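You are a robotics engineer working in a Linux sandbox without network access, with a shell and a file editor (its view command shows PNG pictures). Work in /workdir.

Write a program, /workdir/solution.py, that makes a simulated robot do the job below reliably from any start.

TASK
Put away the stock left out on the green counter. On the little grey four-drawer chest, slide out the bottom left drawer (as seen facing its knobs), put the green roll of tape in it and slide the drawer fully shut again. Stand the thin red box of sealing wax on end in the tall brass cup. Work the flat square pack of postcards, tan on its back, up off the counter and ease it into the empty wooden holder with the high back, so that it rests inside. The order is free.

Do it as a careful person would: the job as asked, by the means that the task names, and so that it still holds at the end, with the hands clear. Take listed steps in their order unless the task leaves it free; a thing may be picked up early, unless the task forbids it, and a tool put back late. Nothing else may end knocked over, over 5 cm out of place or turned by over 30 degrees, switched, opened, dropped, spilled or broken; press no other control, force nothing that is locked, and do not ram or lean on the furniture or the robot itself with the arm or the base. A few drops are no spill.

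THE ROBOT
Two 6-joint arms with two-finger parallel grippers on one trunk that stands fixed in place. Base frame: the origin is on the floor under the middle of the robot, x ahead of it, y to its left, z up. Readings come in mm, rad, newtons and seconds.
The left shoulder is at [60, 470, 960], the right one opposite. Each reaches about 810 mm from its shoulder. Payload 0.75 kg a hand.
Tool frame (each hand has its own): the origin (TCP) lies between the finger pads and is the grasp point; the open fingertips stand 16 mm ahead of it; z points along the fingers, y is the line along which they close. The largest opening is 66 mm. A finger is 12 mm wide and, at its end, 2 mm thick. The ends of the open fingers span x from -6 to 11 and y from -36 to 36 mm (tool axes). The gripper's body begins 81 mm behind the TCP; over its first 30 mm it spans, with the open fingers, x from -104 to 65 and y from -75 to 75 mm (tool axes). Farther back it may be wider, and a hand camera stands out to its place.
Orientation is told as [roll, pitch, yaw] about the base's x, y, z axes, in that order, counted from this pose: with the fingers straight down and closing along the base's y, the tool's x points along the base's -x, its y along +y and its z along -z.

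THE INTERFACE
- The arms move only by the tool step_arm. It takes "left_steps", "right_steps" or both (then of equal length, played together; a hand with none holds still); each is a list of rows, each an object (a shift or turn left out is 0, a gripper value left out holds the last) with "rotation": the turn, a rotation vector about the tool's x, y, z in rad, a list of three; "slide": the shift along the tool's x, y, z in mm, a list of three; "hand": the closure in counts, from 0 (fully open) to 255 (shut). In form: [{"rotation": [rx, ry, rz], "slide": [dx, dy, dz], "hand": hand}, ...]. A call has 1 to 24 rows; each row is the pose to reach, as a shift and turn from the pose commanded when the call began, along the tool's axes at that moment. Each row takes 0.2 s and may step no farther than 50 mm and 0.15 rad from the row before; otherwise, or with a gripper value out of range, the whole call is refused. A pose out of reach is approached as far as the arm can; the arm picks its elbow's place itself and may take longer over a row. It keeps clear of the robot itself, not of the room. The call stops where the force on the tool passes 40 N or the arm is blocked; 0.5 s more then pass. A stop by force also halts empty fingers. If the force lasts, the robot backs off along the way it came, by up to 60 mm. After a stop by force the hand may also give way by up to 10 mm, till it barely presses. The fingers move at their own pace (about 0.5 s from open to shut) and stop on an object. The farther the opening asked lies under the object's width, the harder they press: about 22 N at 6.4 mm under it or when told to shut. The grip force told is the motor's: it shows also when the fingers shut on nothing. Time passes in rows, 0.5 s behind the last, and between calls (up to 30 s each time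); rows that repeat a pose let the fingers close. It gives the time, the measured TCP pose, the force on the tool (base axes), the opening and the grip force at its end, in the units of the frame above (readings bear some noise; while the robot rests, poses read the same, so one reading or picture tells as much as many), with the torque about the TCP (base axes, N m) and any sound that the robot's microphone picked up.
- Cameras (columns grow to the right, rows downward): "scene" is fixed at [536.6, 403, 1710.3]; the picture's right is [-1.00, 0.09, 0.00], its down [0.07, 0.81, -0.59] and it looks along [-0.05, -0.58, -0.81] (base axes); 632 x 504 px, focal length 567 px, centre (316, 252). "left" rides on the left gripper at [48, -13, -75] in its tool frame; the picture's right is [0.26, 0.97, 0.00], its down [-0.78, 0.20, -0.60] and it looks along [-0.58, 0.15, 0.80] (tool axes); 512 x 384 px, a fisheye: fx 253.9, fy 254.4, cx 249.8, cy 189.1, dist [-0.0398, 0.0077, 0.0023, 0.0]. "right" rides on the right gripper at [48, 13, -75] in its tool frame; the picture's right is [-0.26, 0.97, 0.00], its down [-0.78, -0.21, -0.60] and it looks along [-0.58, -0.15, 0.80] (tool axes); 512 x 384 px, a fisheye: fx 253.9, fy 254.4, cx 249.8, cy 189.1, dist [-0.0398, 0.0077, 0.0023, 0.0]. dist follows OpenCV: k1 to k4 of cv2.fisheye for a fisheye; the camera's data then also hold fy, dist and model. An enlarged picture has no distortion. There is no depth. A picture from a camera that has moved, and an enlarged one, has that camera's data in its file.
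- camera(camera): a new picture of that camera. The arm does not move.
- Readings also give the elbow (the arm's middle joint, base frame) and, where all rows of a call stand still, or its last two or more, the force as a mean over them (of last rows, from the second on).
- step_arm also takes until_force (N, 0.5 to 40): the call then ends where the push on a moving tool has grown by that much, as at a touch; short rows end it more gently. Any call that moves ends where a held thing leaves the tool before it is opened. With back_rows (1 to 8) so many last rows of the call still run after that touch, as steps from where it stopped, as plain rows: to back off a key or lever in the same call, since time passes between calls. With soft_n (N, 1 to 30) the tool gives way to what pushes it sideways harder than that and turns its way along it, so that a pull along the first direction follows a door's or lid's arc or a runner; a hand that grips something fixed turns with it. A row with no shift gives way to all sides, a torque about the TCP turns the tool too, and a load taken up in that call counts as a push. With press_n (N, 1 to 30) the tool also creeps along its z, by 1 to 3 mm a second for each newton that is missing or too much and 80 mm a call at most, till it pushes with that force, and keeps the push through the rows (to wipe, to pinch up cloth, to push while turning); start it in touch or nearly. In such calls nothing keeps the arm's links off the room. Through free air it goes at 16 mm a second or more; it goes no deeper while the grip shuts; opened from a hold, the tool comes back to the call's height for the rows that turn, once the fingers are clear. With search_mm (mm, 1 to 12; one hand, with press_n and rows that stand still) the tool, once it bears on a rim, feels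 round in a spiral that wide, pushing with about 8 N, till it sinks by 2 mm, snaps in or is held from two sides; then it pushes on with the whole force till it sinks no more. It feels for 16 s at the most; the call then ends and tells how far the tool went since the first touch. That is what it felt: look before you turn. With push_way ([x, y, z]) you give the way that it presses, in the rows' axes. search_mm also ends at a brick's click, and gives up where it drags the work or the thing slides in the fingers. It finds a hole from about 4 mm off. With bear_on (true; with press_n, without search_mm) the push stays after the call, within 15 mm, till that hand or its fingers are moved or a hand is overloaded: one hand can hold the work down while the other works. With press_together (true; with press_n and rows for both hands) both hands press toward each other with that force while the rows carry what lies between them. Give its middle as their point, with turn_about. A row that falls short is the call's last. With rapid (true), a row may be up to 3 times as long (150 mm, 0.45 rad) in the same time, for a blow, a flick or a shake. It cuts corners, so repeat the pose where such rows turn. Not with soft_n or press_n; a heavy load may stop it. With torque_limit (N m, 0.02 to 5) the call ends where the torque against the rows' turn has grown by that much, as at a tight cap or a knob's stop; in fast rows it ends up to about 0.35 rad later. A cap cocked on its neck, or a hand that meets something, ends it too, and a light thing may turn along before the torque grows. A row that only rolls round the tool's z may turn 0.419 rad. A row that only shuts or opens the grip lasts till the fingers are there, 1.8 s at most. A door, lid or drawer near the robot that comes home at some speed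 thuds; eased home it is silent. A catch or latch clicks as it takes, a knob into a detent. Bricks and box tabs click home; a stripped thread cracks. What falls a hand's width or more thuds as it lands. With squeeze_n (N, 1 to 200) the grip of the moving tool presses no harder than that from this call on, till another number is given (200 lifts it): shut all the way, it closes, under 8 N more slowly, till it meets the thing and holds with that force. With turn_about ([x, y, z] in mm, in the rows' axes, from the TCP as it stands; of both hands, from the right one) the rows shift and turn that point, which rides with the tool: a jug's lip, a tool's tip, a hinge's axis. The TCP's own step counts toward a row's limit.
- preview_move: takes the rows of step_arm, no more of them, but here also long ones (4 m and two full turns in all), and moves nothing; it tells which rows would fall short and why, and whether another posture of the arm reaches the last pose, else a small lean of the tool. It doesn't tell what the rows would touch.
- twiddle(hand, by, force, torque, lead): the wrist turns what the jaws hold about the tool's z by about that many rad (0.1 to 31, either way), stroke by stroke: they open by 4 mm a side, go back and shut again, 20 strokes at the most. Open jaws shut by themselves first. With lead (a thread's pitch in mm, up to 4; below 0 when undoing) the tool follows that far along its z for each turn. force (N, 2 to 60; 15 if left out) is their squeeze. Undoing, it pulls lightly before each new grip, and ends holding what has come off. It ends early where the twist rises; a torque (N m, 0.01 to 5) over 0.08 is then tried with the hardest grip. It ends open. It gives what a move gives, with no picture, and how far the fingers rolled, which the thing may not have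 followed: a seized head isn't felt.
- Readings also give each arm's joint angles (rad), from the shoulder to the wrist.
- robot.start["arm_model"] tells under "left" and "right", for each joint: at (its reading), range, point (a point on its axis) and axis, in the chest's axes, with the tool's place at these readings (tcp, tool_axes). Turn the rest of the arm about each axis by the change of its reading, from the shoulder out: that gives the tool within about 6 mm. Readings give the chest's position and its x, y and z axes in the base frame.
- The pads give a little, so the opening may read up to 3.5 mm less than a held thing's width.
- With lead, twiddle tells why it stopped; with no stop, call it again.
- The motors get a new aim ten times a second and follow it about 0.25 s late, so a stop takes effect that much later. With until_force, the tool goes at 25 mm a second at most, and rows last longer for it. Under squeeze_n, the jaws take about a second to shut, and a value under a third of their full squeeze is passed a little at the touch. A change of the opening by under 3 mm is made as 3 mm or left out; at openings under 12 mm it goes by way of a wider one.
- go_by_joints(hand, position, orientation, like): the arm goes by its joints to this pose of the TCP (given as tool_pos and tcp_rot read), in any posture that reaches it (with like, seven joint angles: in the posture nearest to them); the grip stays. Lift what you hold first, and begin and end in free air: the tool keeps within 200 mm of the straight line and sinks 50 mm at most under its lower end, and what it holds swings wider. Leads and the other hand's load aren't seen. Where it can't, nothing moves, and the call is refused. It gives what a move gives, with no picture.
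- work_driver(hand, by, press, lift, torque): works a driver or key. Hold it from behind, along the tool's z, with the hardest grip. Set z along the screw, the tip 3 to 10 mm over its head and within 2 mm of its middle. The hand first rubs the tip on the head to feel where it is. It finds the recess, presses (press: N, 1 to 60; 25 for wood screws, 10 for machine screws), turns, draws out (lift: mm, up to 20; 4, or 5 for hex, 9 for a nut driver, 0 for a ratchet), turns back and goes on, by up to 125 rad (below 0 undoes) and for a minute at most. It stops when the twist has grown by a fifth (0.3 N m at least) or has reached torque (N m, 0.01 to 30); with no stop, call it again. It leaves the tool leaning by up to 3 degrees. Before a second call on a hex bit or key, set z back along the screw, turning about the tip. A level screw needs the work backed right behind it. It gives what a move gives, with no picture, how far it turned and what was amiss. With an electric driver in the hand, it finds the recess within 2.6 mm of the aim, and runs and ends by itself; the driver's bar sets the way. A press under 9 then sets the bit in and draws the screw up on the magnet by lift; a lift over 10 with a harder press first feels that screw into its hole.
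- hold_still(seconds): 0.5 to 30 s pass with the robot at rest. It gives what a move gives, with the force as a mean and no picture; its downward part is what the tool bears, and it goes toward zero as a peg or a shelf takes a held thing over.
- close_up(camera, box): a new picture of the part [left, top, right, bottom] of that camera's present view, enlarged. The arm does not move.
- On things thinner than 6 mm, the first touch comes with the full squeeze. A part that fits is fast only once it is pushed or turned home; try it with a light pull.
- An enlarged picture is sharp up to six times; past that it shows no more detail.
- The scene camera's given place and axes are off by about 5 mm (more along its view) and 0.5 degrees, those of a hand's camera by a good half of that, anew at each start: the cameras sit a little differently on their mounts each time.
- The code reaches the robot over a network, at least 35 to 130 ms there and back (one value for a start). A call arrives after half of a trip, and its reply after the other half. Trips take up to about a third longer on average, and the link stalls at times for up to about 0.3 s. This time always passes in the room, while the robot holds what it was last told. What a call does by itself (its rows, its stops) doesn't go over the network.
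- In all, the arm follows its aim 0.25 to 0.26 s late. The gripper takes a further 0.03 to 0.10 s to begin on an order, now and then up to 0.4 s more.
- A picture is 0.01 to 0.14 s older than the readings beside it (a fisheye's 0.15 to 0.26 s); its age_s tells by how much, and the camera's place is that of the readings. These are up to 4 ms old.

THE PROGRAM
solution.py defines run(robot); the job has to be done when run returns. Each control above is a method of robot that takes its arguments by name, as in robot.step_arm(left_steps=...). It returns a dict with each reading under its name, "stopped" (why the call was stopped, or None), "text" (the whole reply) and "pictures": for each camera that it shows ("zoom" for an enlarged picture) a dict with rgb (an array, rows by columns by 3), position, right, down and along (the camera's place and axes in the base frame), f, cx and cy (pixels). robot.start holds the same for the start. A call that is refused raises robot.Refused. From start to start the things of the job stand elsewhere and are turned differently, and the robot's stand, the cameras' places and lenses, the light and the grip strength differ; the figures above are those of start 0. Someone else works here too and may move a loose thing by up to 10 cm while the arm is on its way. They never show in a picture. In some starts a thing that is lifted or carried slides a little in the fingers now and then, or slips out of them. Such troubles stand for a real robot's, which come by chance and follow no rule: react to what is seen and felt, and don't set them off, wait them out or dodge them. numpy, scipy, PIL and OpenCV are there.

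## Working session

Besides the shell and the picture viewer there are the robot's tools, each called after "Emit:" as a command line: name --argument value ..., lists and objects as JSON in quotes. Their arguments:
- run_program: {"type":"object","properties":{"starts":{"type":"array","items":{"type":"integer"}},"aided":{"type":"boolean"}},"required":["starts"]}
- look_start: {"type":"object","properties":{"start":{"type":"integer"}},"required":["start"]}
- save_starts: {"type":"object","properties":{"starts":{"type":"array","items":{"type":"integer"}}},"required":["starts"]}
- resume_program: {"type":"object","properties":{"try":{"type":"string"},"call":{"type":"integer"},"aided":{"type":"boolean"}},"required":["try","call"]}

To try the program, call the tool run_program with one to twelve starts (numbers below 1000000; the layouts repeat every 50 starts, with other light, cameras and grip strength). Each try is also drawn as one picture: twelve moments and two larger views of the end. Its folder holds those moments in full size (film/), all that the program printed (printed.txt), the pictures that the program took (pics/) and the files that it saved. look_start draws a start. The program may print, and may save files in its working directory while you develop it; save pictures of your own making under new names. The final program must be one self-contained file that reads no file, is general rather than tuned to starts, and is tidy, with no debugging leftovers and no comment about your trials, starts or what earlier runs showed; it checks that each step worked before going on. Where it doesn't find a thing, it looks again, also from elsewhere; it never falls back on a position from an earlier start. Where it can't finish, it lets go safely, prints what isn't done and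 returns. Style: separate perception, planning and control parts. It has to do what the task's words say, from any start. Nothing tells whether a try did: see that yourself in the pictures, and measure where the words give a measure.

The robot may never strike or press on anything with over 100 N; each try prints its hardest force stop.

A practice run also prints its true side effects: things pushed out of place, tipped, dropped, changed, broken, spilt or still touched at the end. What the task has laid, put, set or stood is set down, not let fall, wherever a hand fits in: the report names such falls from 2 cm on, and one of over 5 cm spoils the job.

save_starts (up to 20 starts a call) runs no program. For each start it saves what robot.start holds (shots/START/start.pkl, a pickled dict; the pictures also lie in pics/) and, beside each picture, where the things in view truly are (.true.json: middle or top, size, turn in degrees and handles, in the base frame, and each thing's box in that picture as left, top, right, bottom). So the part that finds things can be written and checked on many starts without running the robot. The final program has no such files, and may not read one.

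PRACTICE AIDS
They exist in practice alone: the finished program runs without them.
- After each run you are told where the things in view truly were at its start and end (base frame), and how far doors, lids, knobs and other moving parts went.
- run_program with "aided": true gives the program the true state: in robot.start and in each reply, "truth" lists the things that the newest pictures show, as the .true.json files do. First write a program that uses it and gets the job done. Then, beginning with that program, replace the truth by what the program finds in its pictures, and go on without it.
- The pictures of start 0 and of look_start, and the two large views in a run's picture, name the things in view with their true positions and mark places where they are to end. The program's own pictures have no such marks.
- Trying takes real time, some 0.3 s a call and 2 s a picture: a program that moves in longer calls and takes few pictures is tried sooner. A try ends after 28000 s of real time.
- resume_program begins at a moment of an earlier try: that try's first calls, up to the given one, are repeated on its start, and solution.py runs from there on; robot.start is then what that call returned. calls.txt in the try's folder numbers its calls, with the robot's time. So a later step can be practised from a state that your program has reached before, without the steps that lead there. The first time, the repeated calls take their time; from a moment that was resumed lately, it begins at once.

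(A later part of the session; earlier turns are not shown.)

```bash
cd /workdir/dev; cat parts/p6*.py
```

```text
# ======================================================================================================
# Planning: where to hold each thing and how to bring it to its place
# ======================================================================================================

# The arm, its tool's pose in the thing's frame, the gap to come with and the width that the fingers will meet.
Grasp = collections.namedtuple("Grasp", "side grip gap width")
# The arm and its tool's poses: clear of a thing, near it, touching it, any number moving it, and clear again.
Shove = collections.namedtuple("Shove", "side tools")
# In a container's frame, the tool's poses that bring a thing in, the gap to open to, and any poses that follow.
Setting = collections.namedtuple("Setting", "tools gap afterwards", defaults=[()])

STAND_OFF = 60.0
KNOB_GAP, SHOVE_GAP = 36.0, 50.0
CUP_PUSH, DRAG_PRESS = 34.0, 4.0
PACK_GRIP_DEPTH = 17.0
PACK_OVERHANG = 27.0
PACK_FOOT, PACK_TIPPING_LEAN = 16.0, 12.0
WAX_ENDS = [spin(2, end) @ spin(0, face) for end in (90, -90) for face in range(0, 360, 90)]
PACK_EDGES = [spin(2, edge) @ spin(0, face) for edge in range(0, 360, 90) for face in (0, 180)]


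def half_size(half, frame):
    return np.abs(half @ frame[:3, :3])


def plan_rest(belief, side):
    """A pose out of the other arm's way, from which the hand's camera overlooks the counter."""
    room, sign = Room(belief, side, ignore=[OTHER[side]]), ARMS[side].sign

    def tool(x, y, z):
        return shift(x, -sign * y, z) @ aim(20 * sign, 70)

    def merit(x, y, z):
        return rated(room.ease(tool(x, y, z)), (abs(x - 260) + abs(y - 290) + abs(z - 1100)) / 10, AMPLE)

    return tool(*best_plan("rest the arm", merit, [(180, 320), (220, 340), (1030, 1150)]))


def plan_way_out(belief, side):
    """A pose a little away from where the tool is, along the way that gains room fastest."""
    room, tool = Room(belief, side), belief[side]
    ways = np.stack(grid(*[np.linspace(-1, 1, 5)] * 3), -1)
    ways = unit(ways[(length(ways) > 0.9) & (ways[:, 2] >= 0)])
    gains = sum(np.minimum(room.ease(pose(ways * distance) @ tool), distance) / np.sqrt(distance)
                for distance in (3, 6, 12, 20, 32, 50))
    return pose(50 * ways[np.argmax(gains + 2 * ways @ (Z - tool[:3, 2]))]) @ tool


def plan_lookout(belief, point):
    """An arm, an empty one if possible, and a tool pose from which its camera looks down on the point from nearby."""
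    rooms = {side: Room(belief, side, gap=None if belief.held(side) else FULL_GAP, ignore=[OTHER[side]]) for side in ARMS}

    def tool(side, heading, pitch, distance):
        sight = pose(point) @ aim(heading_to(side, point) + heading, pitch)
        return backed(sight, distance) @ spin(1, 12) @ pose(-ARMS[side].camera[:3, 3])

    def merit(side, heading, pitch, distance):
        cost = abs(pitch - 62) / 2 + abs(heading) / 10 + distance / 15 + length(point - ARMS[side].shoulder) / 50
        return rated(rooms[side].ease(tool(side, heading, pitch, distance)), cost + 40 * bool(belief.held(side)), AMPLE)

    side, *values = best_plan("look closely", merit, [(-40, 40), (25, 75), (230, 420)], ARMS)
    return side, tool(side, *values)


def search_spots(belief, name):
    """Points to look at when a thing is missing: where it was last, where it belongs, and all over the counter."""
    known = [other for other in (name, HOMES.get(name, [name])[0]) if other in belief.ties]
    spots = carry(belief["counter"], np.stack(grid((100, 300), (250, 450, 650, 850), [0]), -1))
    return [middle_of(belief, other) for other in dict.fromkeys(known)] + list(spots)


def middle_of(belief, name):
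    return carry(belief[name], SHAPES[name].skin).mean(0)


def plan_put_down(belief, side):
    """A tool pose that lays the held thing on a free spot of the counter where the left arm can take it well."""
    name = belief.held(side)
    hold, front = inverse(belief[name]) @ belief[side], belief["counter"][0, 3]
    opened, loaded = Room(belief, side, gap=belief.gap[side] + 12, load=False), Room(belief, side, ignore=["counter"])
    taker = Room(belief, "left", gap=FULL_GAP, load=False, ignore=[name, "right"])
    bottoms = [np.eye(4), spin(0, 180)] + [spin(1, 90), spin(1, -90)] * (name == "wax")

    def laid(bottom, x, y, heading, tilt):
        level = spin(2, -azimuth((bottom @ hold)[:3, 2])) @ bottom
        turned = spin(2, heading) @ spin(1, np.maximum(tilt, 0)) @ level
        return shift(front + x, y, COUNTER_TOP + 0.5 - carry(turned, SHAPES[name].skin)[..., 2].min(-1)) @ turned

    def merit(bottom, x, y, heading, tilt):
        thing = laid(bottom, x, y, heading, tilt)
        tool, toward = thing @ hold, heading_to("left", thing[:, :3, 3])
        ease = np.minimum(opened.ease(tool, raised(tool, 40), backed(tool, 40), margin=-4), loaded.ease(tool, margin=10))
        taking = backed(pose(thing[:, :3, 3]) @ aim(toward, 40), 55)
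        askew = np.abs(np.sin(np.radians(azimuth(thing[:, :3, 1]) - toward))) * (name == "wax")
        handy = np.clip(taker.ease(taking, backed(taking, STAND_OFF)), -20, 20)
        return rated(ease, np.maximum(tilt, 0) + 30 * askew + (20 - handy) / 2 + abs(y - 70) / 15 + abs(x - 100) / 10)

    bounds = [(75, 130), (-250, 250), (-180, 180), (-30, 60)]
    return laid(*best_plan(f"put the {name} down", merit, bounds, bottoms)) @ hold


# ---- The drawer and the tape

def drawer_at(extension):
    return shift(-np.asarray(extension)) @ DRAWER_SHUT


def drawer_extension(belief):
    return DRAWER_SHUT[0, 3] - belief.within_parent("drawer")[0, 3]


def plan_knob_grasp(belief, extension, least=0):
    sides = [side for side in ARMS if not belief.held(side)]
    rooms = {side: Room(belief, side, gap=KNOB_GAP, ignore=["drawer"]) for side in sides}
    ends = belief["drawer"], belief["chest"] @ drawer_at(extension)

    def grip(heading, pitch, roll):
        return pose(KNOB) @ aim(heading, pitch, roll) @ pinch(5.5)

    def merit(side, heading, pitch, roll):
        stages = [backed(end @ grip(heading, pitch, roll), back) for end in ends for back in (0, STAND_OFF)]
        cost = abs(heading) / 2 + abs(pitch - 33) / 4 + abs(roll) / 8 + (side == "left")
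        return rated(rooms[side].ease(*stages), cost)

    side, *values = best_plan("take the knob", merit, [(-22, 22), (22, 58), (-40, 40)], sides, least=least)
    return Grasp(side, grip(*values), KNOB_GAP, 2 * KNOB_RADIUS)


def cup_before_drawer(belief):
    if not belief.knows("cup"):
        return False
    x, y, _ = (inverse(belief["chest"] @ DRAWER_SHUT) @ belief["cup"])[:3, 3]
    return -220 < x < 0 and abs(y) < 125


def plan_cup_push(belief):
    """A shove that pushes the cup by its foot, between the open fingertips, a little out of the drawer's way."""
    cup = belief["cup"][:3, 3]
    aside, touch = np.sign(cup[1] - belief["drawer"][1, 3]), np.sqrt(CUP_OUTER ** 2 - SHOVE_GAP ** 2 / 4) + 3
    rooms = {side: (Room(belief, side, gap=SHOVE_GAP), Room(belief, side, gap=SHOVE_GAP, ignore=["cup"])) for side in ARMS}
    others = [distance_from(belief, name) for name in belief.things() if name not in ("cup", "wax", "counter")]

    def tools(heading, pitch):
        start = pose(cup) @ spin(2, aside * heading) @ shift(-touch, 0, 18)
        near, touching, far = (start @ shift(way) @ aim(0, pitch) @ pinch() for way in (-12, 0, CUP_PUSH))
        return [backed(near, 45), near, touching, far, backed(far, 45)]

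    def merit(side, heading, pitch):
        stages = tools(heading, pitch)
        moved = (stages[3] - stages[2])[:, None, :3, 3] + carry(belief["cup"], SHAPES["cup"].skin)
        free = np.min([distance(moved).min(-1) for distance in others], axis=0)
        ease = np.min([rooms[side][0].ease(*stages[:2]), rooms[side][1].ease(*stages), free], axis=0)
        return rated(ease, abs(heading - 72) / 3 + abs(pitch - 45) / 6)

    side, *values = best_plan("push the cup aside", merit, [(50, 110), (25, 62)], ARMS)
    return Shove(side, tools(*values))


def plan_tape_grasp(belief, least=0, any_arm=False):
    """Across the roll where it lies flat, by its faces where it stands on its rim; the right arm is to post it."""
    tape = belief["tape"]
    flat = abs(tape[2, 2]) > 0.7
    sides = list(ARMS) if any_arm else ["left" if flat else "right"]
    gap, width = (FULL_GAP, 2 * TAPE_OUTER) if flat else (40, 2 * TAPE_HALF)
    rooms = {side: Room(belief, side, gap=gap) for side in sides}

    def tool(side, heading, pitch):
        if flat:
            return pose(tape[:3, 3]) @ aim(heading_to(side, tape[:3, 3]) + heading, pitch) @ pinch(3.5)
        return pose(tape[:3, 3]) @ aim(azimuth(tape[:3, 2]) + 90 * np.sign(heading), pitch) @ pinch(-9)

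    def merit(side, heading, pitch):
        grasp = tool(side, heading, pitch)
        ease = np.minimum(rooms[side].ease(grasp, margin=-4), rooms[side].ease(backed(grasp, STAND_OFF), raised(grasp, 40)))
        return rated(ease, abs(pitch - 55) / 5 + abs(heading) / 20)

    side, *values = best_plan("take the tape", merit, [(-100, 100), (35, 90)], sides, least=least)
    return Grasp(side, inverse(tape) @ tool(side, *values), gap, width)


def plan_handover(belief, giver):
    """Where the giver shows the tape, low over the counter, and how the other hand takes it by its faces."""
    taker, held = OTHER[giver], inverse(belief[giver]) @ belief["tape"]
    outward = azimuth(held[2, :3])
    rooms = Room(belief, giver, ignore=[taker]), Room(belief, taker, gap=40, ignore=[giver, "tape"])
    front = belief["counter"][0, 3]

    def showing(x, y, z, heading, pitch, roll):
        return shift(front + x, y, COUNTER_TOP + z) @ aim(ARMS[giver].sign * heading, pitch, roll)

    def grip(flip, angle):
        return aim(outward + 180 + angle, 0, flip) @ pinch(12 - TAPE_OUTER)

    def merit(flip, angle, x, y, z, *turns):
        giving = showing(x, y, z, *turns)
        taking = giving @ held @ grip(flip, angle)
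        ease = np.minimum(rooms[0].ease(giving, backed(giving, 50)), rooms[1].ease(taking, backed(taking, STAND_OFF)))
        return rated(ease, z / 5 + abs(angle) / 4 + np.maximum(130 - x, 0) / 6, 20)

    flip, angle, *values = best_plan("hand the tape over", merit, [(-30, 30), (50, 220), (-120, 120), (50, 200), (20, 110),
                                                                 (5, 85), (-100, 100)], (90, -90))
    return showing(*values), Grasp(taker, grip(flip, angle), 40, 2 * TAPE_HALF)


def plan_posting(belief, side):
    """From above the drawer's mouth to as deep in it as the tape can be brought."""
    gap = belief.gap[side] + 6
    room, drawer = Room(belief, side, gap=gap), belief["drawer"]
    middle = (inverse(belief[side]) @ belief["tape"])[:3, 3]

    def entry(quarter, x, y, heading, pitch, roll, way_heading, way_pitch):
        way = aim(way_heading, way_pitch)[..., :3, 2]
        return pose(-36 * way) @ shift(x, y, DRAWER_RIM) @ aim(heading, pitch, quarter + roll) @ pose(-middle), way

    def run(*values):
        tool, way = entry(*values)
        return room.run(drawer @ tool, way @ drawer[:3, :3].T, 2.5, 76)

    def merit(*values):
        tool, way = entry(*values)
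        return (run(*values) - 36) * -way[..., 2] - room.effort(drawer @ tool)

    values = best_plan("put the tape into the drawer", merit, [(14, 32), (-10, 10), (-55, 55), (30, 80), (-40, 40),
                                                              (-40, 40), (45, 85)], (-135, -45, 45, 135))
    tool, way = entry(*values)
    return Setting(pose(way * np.array([0, 0.3, 1])[:, None] * run(*np.array(values)[:, None])) @ tool, gap)


# ---- The wax

WAX_SETTING = [(-75, 75), (0, 12), (0, 12), (0, 12), (0, 30)]


def wax_into_cup(belief, side, grip, heading, offset, lean, drop, entry_lean):
    """Tool poses from above the cup down into it, and their cost; the grip is counted from the wax's upper end."""
    cup = belief["cup"][:3, 3]
    facing = pose(cup) @ spin(2, heading_to(side, cup))
    level = spin(1, 90) @ grip
    upright = spin(2, heading - azimuth(level[..., :3, 2])) @ shift(z=WAX_HALF[1]) @ level
    foot = CUP_FLOOR + drop + WAX_HALF[2] * np.sin(np.radians(lean))
    stages = [facing @ shift(-offset * part, 0, foot * part + (CUP_HEIGHT + 32) * (1 - part))
              @ spin(1, -lean * part - entry_lean * (1 - part)) @ upright for part in np.linspace(0, 1, 5)]
    return stages, abs(heading) / 40 + offset / 4 + lean / 3 + drop + entry_lean / 12


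def wax_ends(belief):
    """Frames of the wax whose x runs along it and whose z points up, or whose x points down if it stands on end."""
    return [end for end in WAX_ENDS if (belief["wax"] @ end)[2, 2] - (belief["wax"] @ end)[2, 0] > 0.6]


def wax_gap(end):
    return min(2 * half_size(WAX_HALF, end)[1] + 28, FULL_GAP)


def wax_grip(end, roll, pitch, along, below):
    x, _, z = half_size(WAX_HALF, end)
    return shift(along - x, 0, z - np.minimum(below, 2 * z - 4)) @ aim(0, pitch, roll) @ pinch()


def wax_grasp(side, end, *grip):
    return Grasp(side, end @ wax_grip(end, *grip), wax_gap(end), 2 * half_size(WAX_HALF, end)[1])


def wax_grasp_ease(belief, side, end, hold):
    room, tool = Room(belief, side, gap=wax_gap(end)), belief["wax"] @ end @ hold
    return np.minimum(room.ease(tool, margin=-3), room.ease(backed(tool, STAND_OFF), raised(tool, 40)))


def plan_wax_grasp(belief, least=0):
    """Near one end and aslant, so that the same hold will stand the box in the cup."""

    def merit(side, end, roll, pitch, along, below, *setting):
        hold = wax_grip(end, roll, pitch, along, below)
        stages, cost = wax_into_cup(belief, side, hold, *setting)
        ease = np.minimum(wax_grasp_ease(belief, side, end, hold),
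                          Room(belief, side, gap=wax_gap(end) - 18, ignore=["wax"]).ease(*stages))
        overlap = np.minimum(along / np.maximum(np.cos(np.radians(pitch)), 0.01), below / np.sin(np.radians(pitch)))
        return rated(ease, cost + np.maximum(24 - overlap, 0) + np.maximum(18 - np.minimum(along, below), 0))

    return wax_grasp(*best_plan("stand the wax in the cup", merit, [(10, 135), (12, 40), (10, 32), *WAX_SETTING],
                                ["left"], wax_ends(belief), (0, 180), least=least)[:6])


def plan_wax_lift(belief):
    """From above and near the middle, only to move the box."""

    def merit(side, end, roll, pitch, along, below):
        ease = wax_grasp_ease(belief, side, end, wax_grip(end, roll, pitch, along, below))
        return rated(ease, abs(pitch - 80) / 6 + (WAX_HALF[1] - along) / 4 + (26 - below) / 3)

    return wax_grasp(*best_plan("lift the wax", merit, [(30, 90), (20, WAX_HALF[1]), (14, 26)],
                                ARMS, wax_ends(belief), (0, 180)))


def plan_wax_setting(belief, side):
    """From above the cup till the wax stands on its floor."""
    hold = inverse(belief["wax"]) @ belief[side]
    hold = min((inverse(end) @ hold for end in WAX_ENDS), key=lambda grip: grip[0, 3])
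    gap = min(belief.gap[side] + 10, FULL_GAP)
    room, loaded = Room(belief, side, gap=gap, load=False), Room(belief, side)

    def merit(*setting):
        stages, cost = wax_into_cup(belief, side, hold, *setting)
        return rated(np.minimum(room.ease(*stages), loaded.ease(*stages[:-1], margin=3)), cost + room.effort(stages[0]))

    stages = wax_into_cup(belief, side, hold, *best_plan("stand the wax in the cup", merit, WAX_SETTING))[0]
    return Setting(inverse(belief["cup"]) @ np.array(stages), gap)


# ---- The pack of postcards

PACK_SETTING = [(-35, PACK_TIPPING_LEAN), (-50, PACK_TIPPING_LEAN)]


def near_edge(pack):
    """The pack's frame turned so that z is up and x points from the edge nearest the robot to the far one."""
    return max(PACK_EDGES, key=lambda edge: (pack @ edge)[0, 0] + (pack @ edge)[2, 2])


def pack_in_holder(height, face, lean):
    """In the holder's frame, the pose of a pack that stands with its x down and leans toward the high back."""
    foot = shift(0, PACK_FOOT, HOLDER_FLOOR + PACK_HALF[2] * np.abs(np.sin(np.radians(lean))))
    return foot @ spin(0, -np.asarray(lean)) @ spin(2, face) @ spin(1, 90) @ shift(-height / 2)


def pack_into_holder(height, grip, face, lean, hand_lean):
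    """A setting that stands the pack down at a lean and then tips it over against the high back."""
    standing = pack_in_holder(height, face, lean) @ grip
    slant = np.radians(PACK_TIPPING_LEAN + 8 - np.minimum(hand_lean, lean))
    gap = np.minimum(13 * np.tan(slant) + 2 * PACK_HALF[2] / np.cos(slant) + 12, FULL_GAP)
    tipping = []
    for part in (0, 0.5, 1):
        pack = pack_in_holder(height, face, lean + part * (PACK_TIPPING_LEAN - lean))
        hand = pack_in_holder(height, face, lean + part * np.minimum(hand_lean - lean, 0))
        front = -np.sign(face)
        tip = pack @ shift(PACK_GRIP_DEPTH - 2 - height / 2, grip[..., 1, 3] + FINGERTIP * grip[..., 1, 2], front * PACK_HALF[2])
        turned = (hand @ grip)[..., :3, :3]
        tipping.append(pose(tip[..., :3, 3] - front * hand[..., :3, 2] * np.asarray(gap / 2)[..., None], turned) @ pinch())
    return Setting([raised(standing, 100), raised(standing, 40), standing], gap, tipping)


def rate_pack_setting(belief, side, height, grip, face, lean, hand_lean):
    setting = pack_into_holder(height, grip, face, lean, hand_lean)
    stages, last = [belief["holder"] @ tool for tool in setting.tools], belief["holder"] @ setting.afterwards[-1]
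    shut, opened = (Room(belief, side, gap=gap, load=False, ignore=["pack"]) for gap in (10, 26))
    ease = np.minimum(shut.ease(*stages), opened.ease(last, backed(last, 40), margin=-4))
    return ease, (2 * PACK_TIPPING_LEAN - lean - np.minimum(hand_lean, lean)) / 5 + shut.effort(stages[0])


def plan_pack_drag(belief):
    """A shove that draws the pack along under the fingertips till it juts out over the counter's front."""
    edge = near_edge(belief["pack"])
    flat, (x, _, z) = belief["pack"] @ edge, half_size(PACK_HALF, edge)
    rooms = {side: Room(belief, side, gap=SHOVE_GAP, ignore=["pack"]) for side in ARMS}
    others = [distance_from(belief, name) for name in belief.things() if name not in ("pack", "counter")]
    skin = carry(inverse(edge), SHAPES["pack"].skin)

    def packs(y):
        goal = np.stack(np.broadcast_arrays(belief["counter"][0, 3] + x - PACK_OVERHANG, y, COUNTER_TOP + z), -1)
        return [pose(flat[:3, 3] + part * (goal - flat[:3, 3])) @ spin(2, (1 - part ** 2) * azimuth(flat[:3, 0]))
                for part in np.linspace(0, 1, 6)]

    def tools(side, y, heading, pitch):
        touch = shift(8, 0, z) @ aim(heading_to(side, flat[:3, 3]) + heading, pitch) @ pinch()
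        return [pack @ touch for pack in packs(y)]

    def merit(side, y, heading, pitch):
        stages = tools(side, y, heading, pitch)
        free = np.min([distance(carry(pack, skin)).min(-1) for pack in packs(y)[1:] for distance in others], axis=0)
        ease = np.minimum(rooms[side].ease(raised(stages[0], 40), *stages), free + 3)
        return rated(ease, abs(y - flat[1, 3]) / 20 + abs(y + 190) / 15 + abs(heading) / 15 + abs(pitch - 80) / 4)

    side, *values = best_plan("draw the pack to the edge", merit, [(-330, -60), (-70, 70), (45, 88)], ARMS)
    stages = np.array(tools(side, *values))
    return Shove(side, [raised(stages[0], 40), raised(stages[0], 8), *raised(stages, -DRAG_PRESS), raised(stages[-1], 40)])


def plan_pack_grasp(belief, least=0):
    """A grasp that hooks one finger under the overhang, and the tool's pose in the pack's frame once it is shut."""
    edge = near_edge(belief["pack"])
    flat, (x, _, z) = belief["pack"] @ edge, half_size(PACK_HALF, edge)

    def hold(roll, angle, depth=PACK_GRIP_DEPTH):
        return shift(depth - x) @ aim(angle, 0, roll) @ pinch()

    def gap(tilt):
        return (PACK_GRIP_DEPTH * np.sin(np.radians(tilt)) + 2 * z) / np.cos(np.radians(tilt)) + 18

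    def hook(roll, angle, tilt):
        return shift(-x, 0, -z) @ spin(1, tilt) @ shift(x, 0, gap(tilt) / 2 - 6) @ hold(roll, angle)

    def merit(side, roll, face, angle, tilt, *setting):
        ease, cost = rate_pack_setting(belief, side, 2 * x, hold(roll, angle), face, *setting)
        grasp = flat @ hook(roll, angle, tilt)
        reaching = Room(belief, side, gap=36, ignore=["pack"]).ease(grasp, backed(grasp, 35), raised(grasp, 80), margin=-4)
        return rated(np.minimum(ease, reaching), cost + abs(angle) / 8 + tilt / 4)

    side, roll, _, angle, tilt, *_ = best_plan("take the pack", merit, [(-50, 50), (8, 45), *PACK_SETTING],
                                               ["right"], (90, -90), (90, -90), least=least)
    lifted = shift(x, 0, -z) @ spin(1, tilt) @ shift(-x, 0, z) @ hold(roll, angle)
    return Grasp(side, edge @ hook(roll, angle, tilt), gap(tilt), 2 * z), edge @ lifted, edge @ hold(roll, angle)


def plan_pack_setting(belief, side):
    """From above the holder till the pack leans on its high back."""
    hold = inverse(belief["pack"]) @ belief[side]
    edge = min(PACK_EDGES, key=lambda edge: (inverse(edge) @ hold)[0, 3])
    height, grip = 2 * half_size(PACK_HALF, edge)[0], inverse(edge) @ hold

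    def merit(*setting):
        return rated(*rate_pack_setting(belief, side, height, grip, *setting))

    return pack_into_holder(height, grip, *best_plan("stand the pack in the holder", merit, PACK_SETTING, (90, -90)))
```

```bash
cd /workdir/dev; cat harness.py drop.py main.py build.py sm.py ck.py; ls ../runs | tail -30
```

```text
# ---- dev harness: logs only
import pickle as _pk, copy as _cp, time as _tm, traceback as _tb
_LOG = []; _TRUTH = {}; _OUT = None
np.set_printoptions(precision=1, suppress=True, linewidth=200)
def say(*a, loud=False):
    global _OUT
    _OUT = _OUT or open('out.txt', 'w')
    print(*a, file=_OUT, flush=True)
    if loud: print(*a)
class _Rec:
    def __init__(s, robot):
        s._r = robot; s.start = robot.start; s.Refused = robot.Refused; s.n = 0; s._note(robot.start)
    def _note(s, r):
        for t in r.get('truth') or []: _TRUTH[t['name'] + ('_top' if 'top' in t else '')] = t
    def __getattr__(s, k):
        def f(**kw):
            r = getattr(s._r, k)(**kw); s.n += 1; s._note(r)
            _LOG.append(dict(kind='call', n=s.n, call=k, kw=kw, r={a: b for a, b in r.items() if a != 'pictures'}))
            if r.get('stopped') or 'out of reach' in r['text'] or 'sound' in r['text'].lower():
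                say('  !', s.n, k, r.get('stopped'), [l for l in r['text'].split('\n') if 'reach' in l or 'sound' in l.lower()])
            return r
        return f
_N = {'chest': ('small drawer chest', 67.5), 'holder': ('postcard box', 41.25), 'pack': ('postcard pack', 0), 'wax': ('sealing wax box', 0), 'cup': ('brass cup', 50), 'tape': ('washi tape roll', 0)}
def _errs(b):
    o = []
    for k, (n, z) in _N.items():
        if b.knows(k) and n in _TRUTH: o.append(f"{k[0:2]}{(carry(b[k], [[0, 0, z]])[0] - _TRUTH[n]['centre']).round().astype(int).tolist()}".replace(' ', ''))
    return ' '.join(o)
_view_init = View.__init__
def _vi(s, camera, picture, belief):
    _view_init(s, camera, picture, belief); s.picture = picture
View.__init__ = _vi
def _wrap_look(name):
    old = getattr(Eyes, name)
    def f(s, views, *a, **k):
        if getattr(s, '_in', 0): return old(s, views, *a, **k)
        b0 = _cp.deepcopy(s.belief); t = _tm.time(); s._in = 1
        try: ev = old(s, views, *a, **k)
        finally: s._in = 0
        n = sum(e['kind'] == 'look' for e in _LOG)
        _LOG.append(dict(kind='look', i=n, fn=name, before=b0, after=_cp.deepcopy(s.belief), pics=[(v.camera, v.picture) for v in views], args=([[tuple(p) for p in x] if name == 'locate' and isinstance(x, list) else x for x in a], k), truth=dict(_TRUTH), tumbled=set(s.tumbled)))
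        say(f'look {n} call {s.robot.n} {name}', [v.camera for v in views], f'{_tm.time() - t:.1f}s', {k: round(float(v), 2) for k, v in ev.items()} if isinstance(ev, dict) else ev if name != 'locate' else (a[0], len(a[1]), round(float(ev), 2), str(s.belief.ties[a[0]][1] @ from_twist(s.belief.state(a[0])) @ [0, 0, 0, 1])), s.belief.missing or '', _errs(s.belief))
        return ev
    setattr(Eyes, name, f)
for _n in ('take_in', 'track', 'locate'):
    if hasattr(Eyes, _n): _wrap_look(_n)
_follow = Hand._follow
def _fo(s, path, gently=True, learn=True):
    try: _follow(s, path, gently, learn)
    finally:
        goal = s.arm.tool(path[-1]); now = s.arm.tool(s.belief.links(s.side))
        say(f'  {s.side[0]} {s.robot.n} rows {len(path)} to', goal[:3, 3], 'err', now[:3, 3] - goal[:3, 3], 'F', np.round(s.reply[s.side + '_ft_force']), 'gap', s.gap, '' if learn else 'touch')
Hand._follow = _fo
_sb = Setback.__init__
def _sbi(s, *a): _sb(s, *a); say('SETBACK', *a)
Setback.__init__ = _sbi
_bp = best_plan
def best_plan(what, merit, bounds, *ch, **kw):
    t = _tm.time(); v = _bp(what, merit, bounds, *ch, **kw); m = merit(*v[:len(ch)], *np.array(v[len(ch):])[:, None])[0]
    say(f'PLAN {what}: {m:.0f}', [x if isinstance(x, str) else round(float(x)) for x in v if not isinstance(x, np.ndarray)], f'{_tm.time() - t:.1f}s'); return v
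def _trace(cls, name):
    old = getattr(cls, name)
    def f(s, *a, **k):
        if name not in ('insist', 'holding', 'rest', 'awaits', 'open', 'attempt', 'work', 'withdraw', 'grip', 'take', 'check_load'): say(f'== {name}', *[x if isinstance(x, (str, int, float)) else getattr(x, 'side', '') for x in a], f'(call {s.robot.n})')
        r = old(s, *a, **k)
        if name == 'shut': say('   gap', s.gap)
        return r
    setattr(cls, name, f)
for _n in ('shut', 'open'): _trace(Hand, _n)
for _n in vars(Job).copy():
    if not _n.startswith('_') and callable(getattr(Job, _n)): _trace(Job, _n)
def _harness(fn):
    def run(robot):
        try: fn(_Rec(robot))
        except Exception as x: say(_tb.format_exc()); print('CRASH', repr(x))
        finally:
            for e in _LOG:
                for k in ('before', 'after'):
                    if k in e: e[k] = e[k].__dict__
            _pk.dump(_LOG, open('log.pkl', 'wb'))
    return run
# ---- dev only: lets each carried thing fall once
_DROP = {}
_call0 = Hand._call
def _dropping(s, rows, **o):
    if not _DROP:
        rng = np.random.default_rng(int(abs(s.robot.start['left_tool_pos'][0]) * 977 + abs(s.robot.start['right_tool_pos'][1]) * 131))
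        _DROP.update(wax=int(rng.integers(3, 24)), tape=int(rng.integers(3, 48)), pack=int(rng.integers(8, 32)))
        say('DROPS', _DROP)
    name = s.belief.held(s.side)
    if name and 'slide' in rows[0] and _DROP[name] > 0 and not s.belief.held(OTHER[s.side]) and s.gap < 50 and s.reply[s.side + '_grip_force'] > 8:
        if _DROP[name] <= len(rows):
            k, _DROP[name] = _DROP[name], 0
            _call0(s, rows[:k], **o)
            gap = s.gap
            s.open(gap + 8); s.shut(); s._anchor()
            say('DROPPED', name, 'at', s.belief[name][:3, 3])
            raise Slipped('test drop')
        _DROP[name] -= len(rows)
    return _call0(s, rows, **o)
Hand._call = _dropping
run = _harness(run)
import glob,sys
src=''.join(open(p).read() for p in sorted(glob.glob('/workdir/dev/parts/p*.py'))).rstrip()+'\n'
open('/workdir/dev/sol.py','w').write(src)
if len(sys.argv)>1:
    extra='' if sys.argv[1]=='final' else ''.join('\n\n'+open(f'/workdir/dev/{a}.py').read() for a in sys.argv[1:])
    open('/workdir/solution.py','w').write(src+extra)
"""sm.py RUNPREFIX : short summary of runs"""
import sys,glob,re,itertools
for pre in sys.argv[1:]:
  for d in sorted(glob.glob(f'/workdir/runs/{pre}*'),key=lambda d:int(d.split('start')[-1])):
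    o=[]
    try: L=open(d+'/out.txt').read().split('\n')
    except OSError: continue
    for i,l in enumerate(L):
        m=re.match(r'== (look_closely|make_handy|give_up|put_down|shove) ?(\w*)',l)
        if m: o.append(m[1].replace('look_closely','near')+':'+m[2])
        if l.startswith('SETBACK'): o.append(f'[{i}]!'+l[8:70])
        m=re.match(r'PLAN (.*): (-?\d+) ',l)
        if m and (int(m[2])<97 and 'tape into' not in m[1] or int(m[2])<8): o.append(f'{m[1]}={m[2]}')
        if l.startswith('Traceback'): o.append('CRASH')
        if l.startswith('  !') and 'None' in l: o.append(f'[{i}]'+l[4:90])
    o=[k+(f' x{n}' if (n:=len(list(g)))>1 else '') for k,g in itertools.groupby(o)]
    print(d.split('/')[-1],' | '.join(o)[:900])
"""ck.py RUN : end state of aided runs from the logged truth"""
from dv import *
import glob
for run in sorted(glob.glob(f'/workdir/runs/{sys.argv[1]}*')):
    log=pickle.load(open(run+'/log.pkl','rb')); L=[e for e in log if e['kind']=='look']; t=L[-1]['truth']
    c=lambda n: np.array(t[n]['centre'])
    tp=[e['truth'] for e in L if e['after']['ties'].get('tape',[None])[0]=='drawer']
    o=tp[0] if tp else t
    print(run[14:],'tape-drawer',(np.array(o['washi tape roll']['centre'])-o['third small drawer']['centre']).round(),o['washi tape roll']['tilt'],'now',t['third small drawer']['now'],'wax',c('sealing wax box')-c('brass cup'),t['sealing wax box']['tilt'],'pack',length((c('postcard pack')-c('postcard box'))[:2]).round(),c('postcard pack')[2],t['postcard pack']['tilt'])
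019_start127
019_start128
019_start129
019_start130
019_start131
019_start132
019_start142
019_start218
020_start218
021_start218
022_start124
022_start131
022_start132
022_start133
022_start134
022_start136
022_start137
022_start138
022_start140
022_start144
022_start148
022_start149
023_start300
023_start304
023_start308
023_start313
023_start320
023_start326
023_start335
023_start341
```

```bash
cd /workdir/dev; python3 build.py harness main; grep -c DROP ../solution.py
```

```text
0
```

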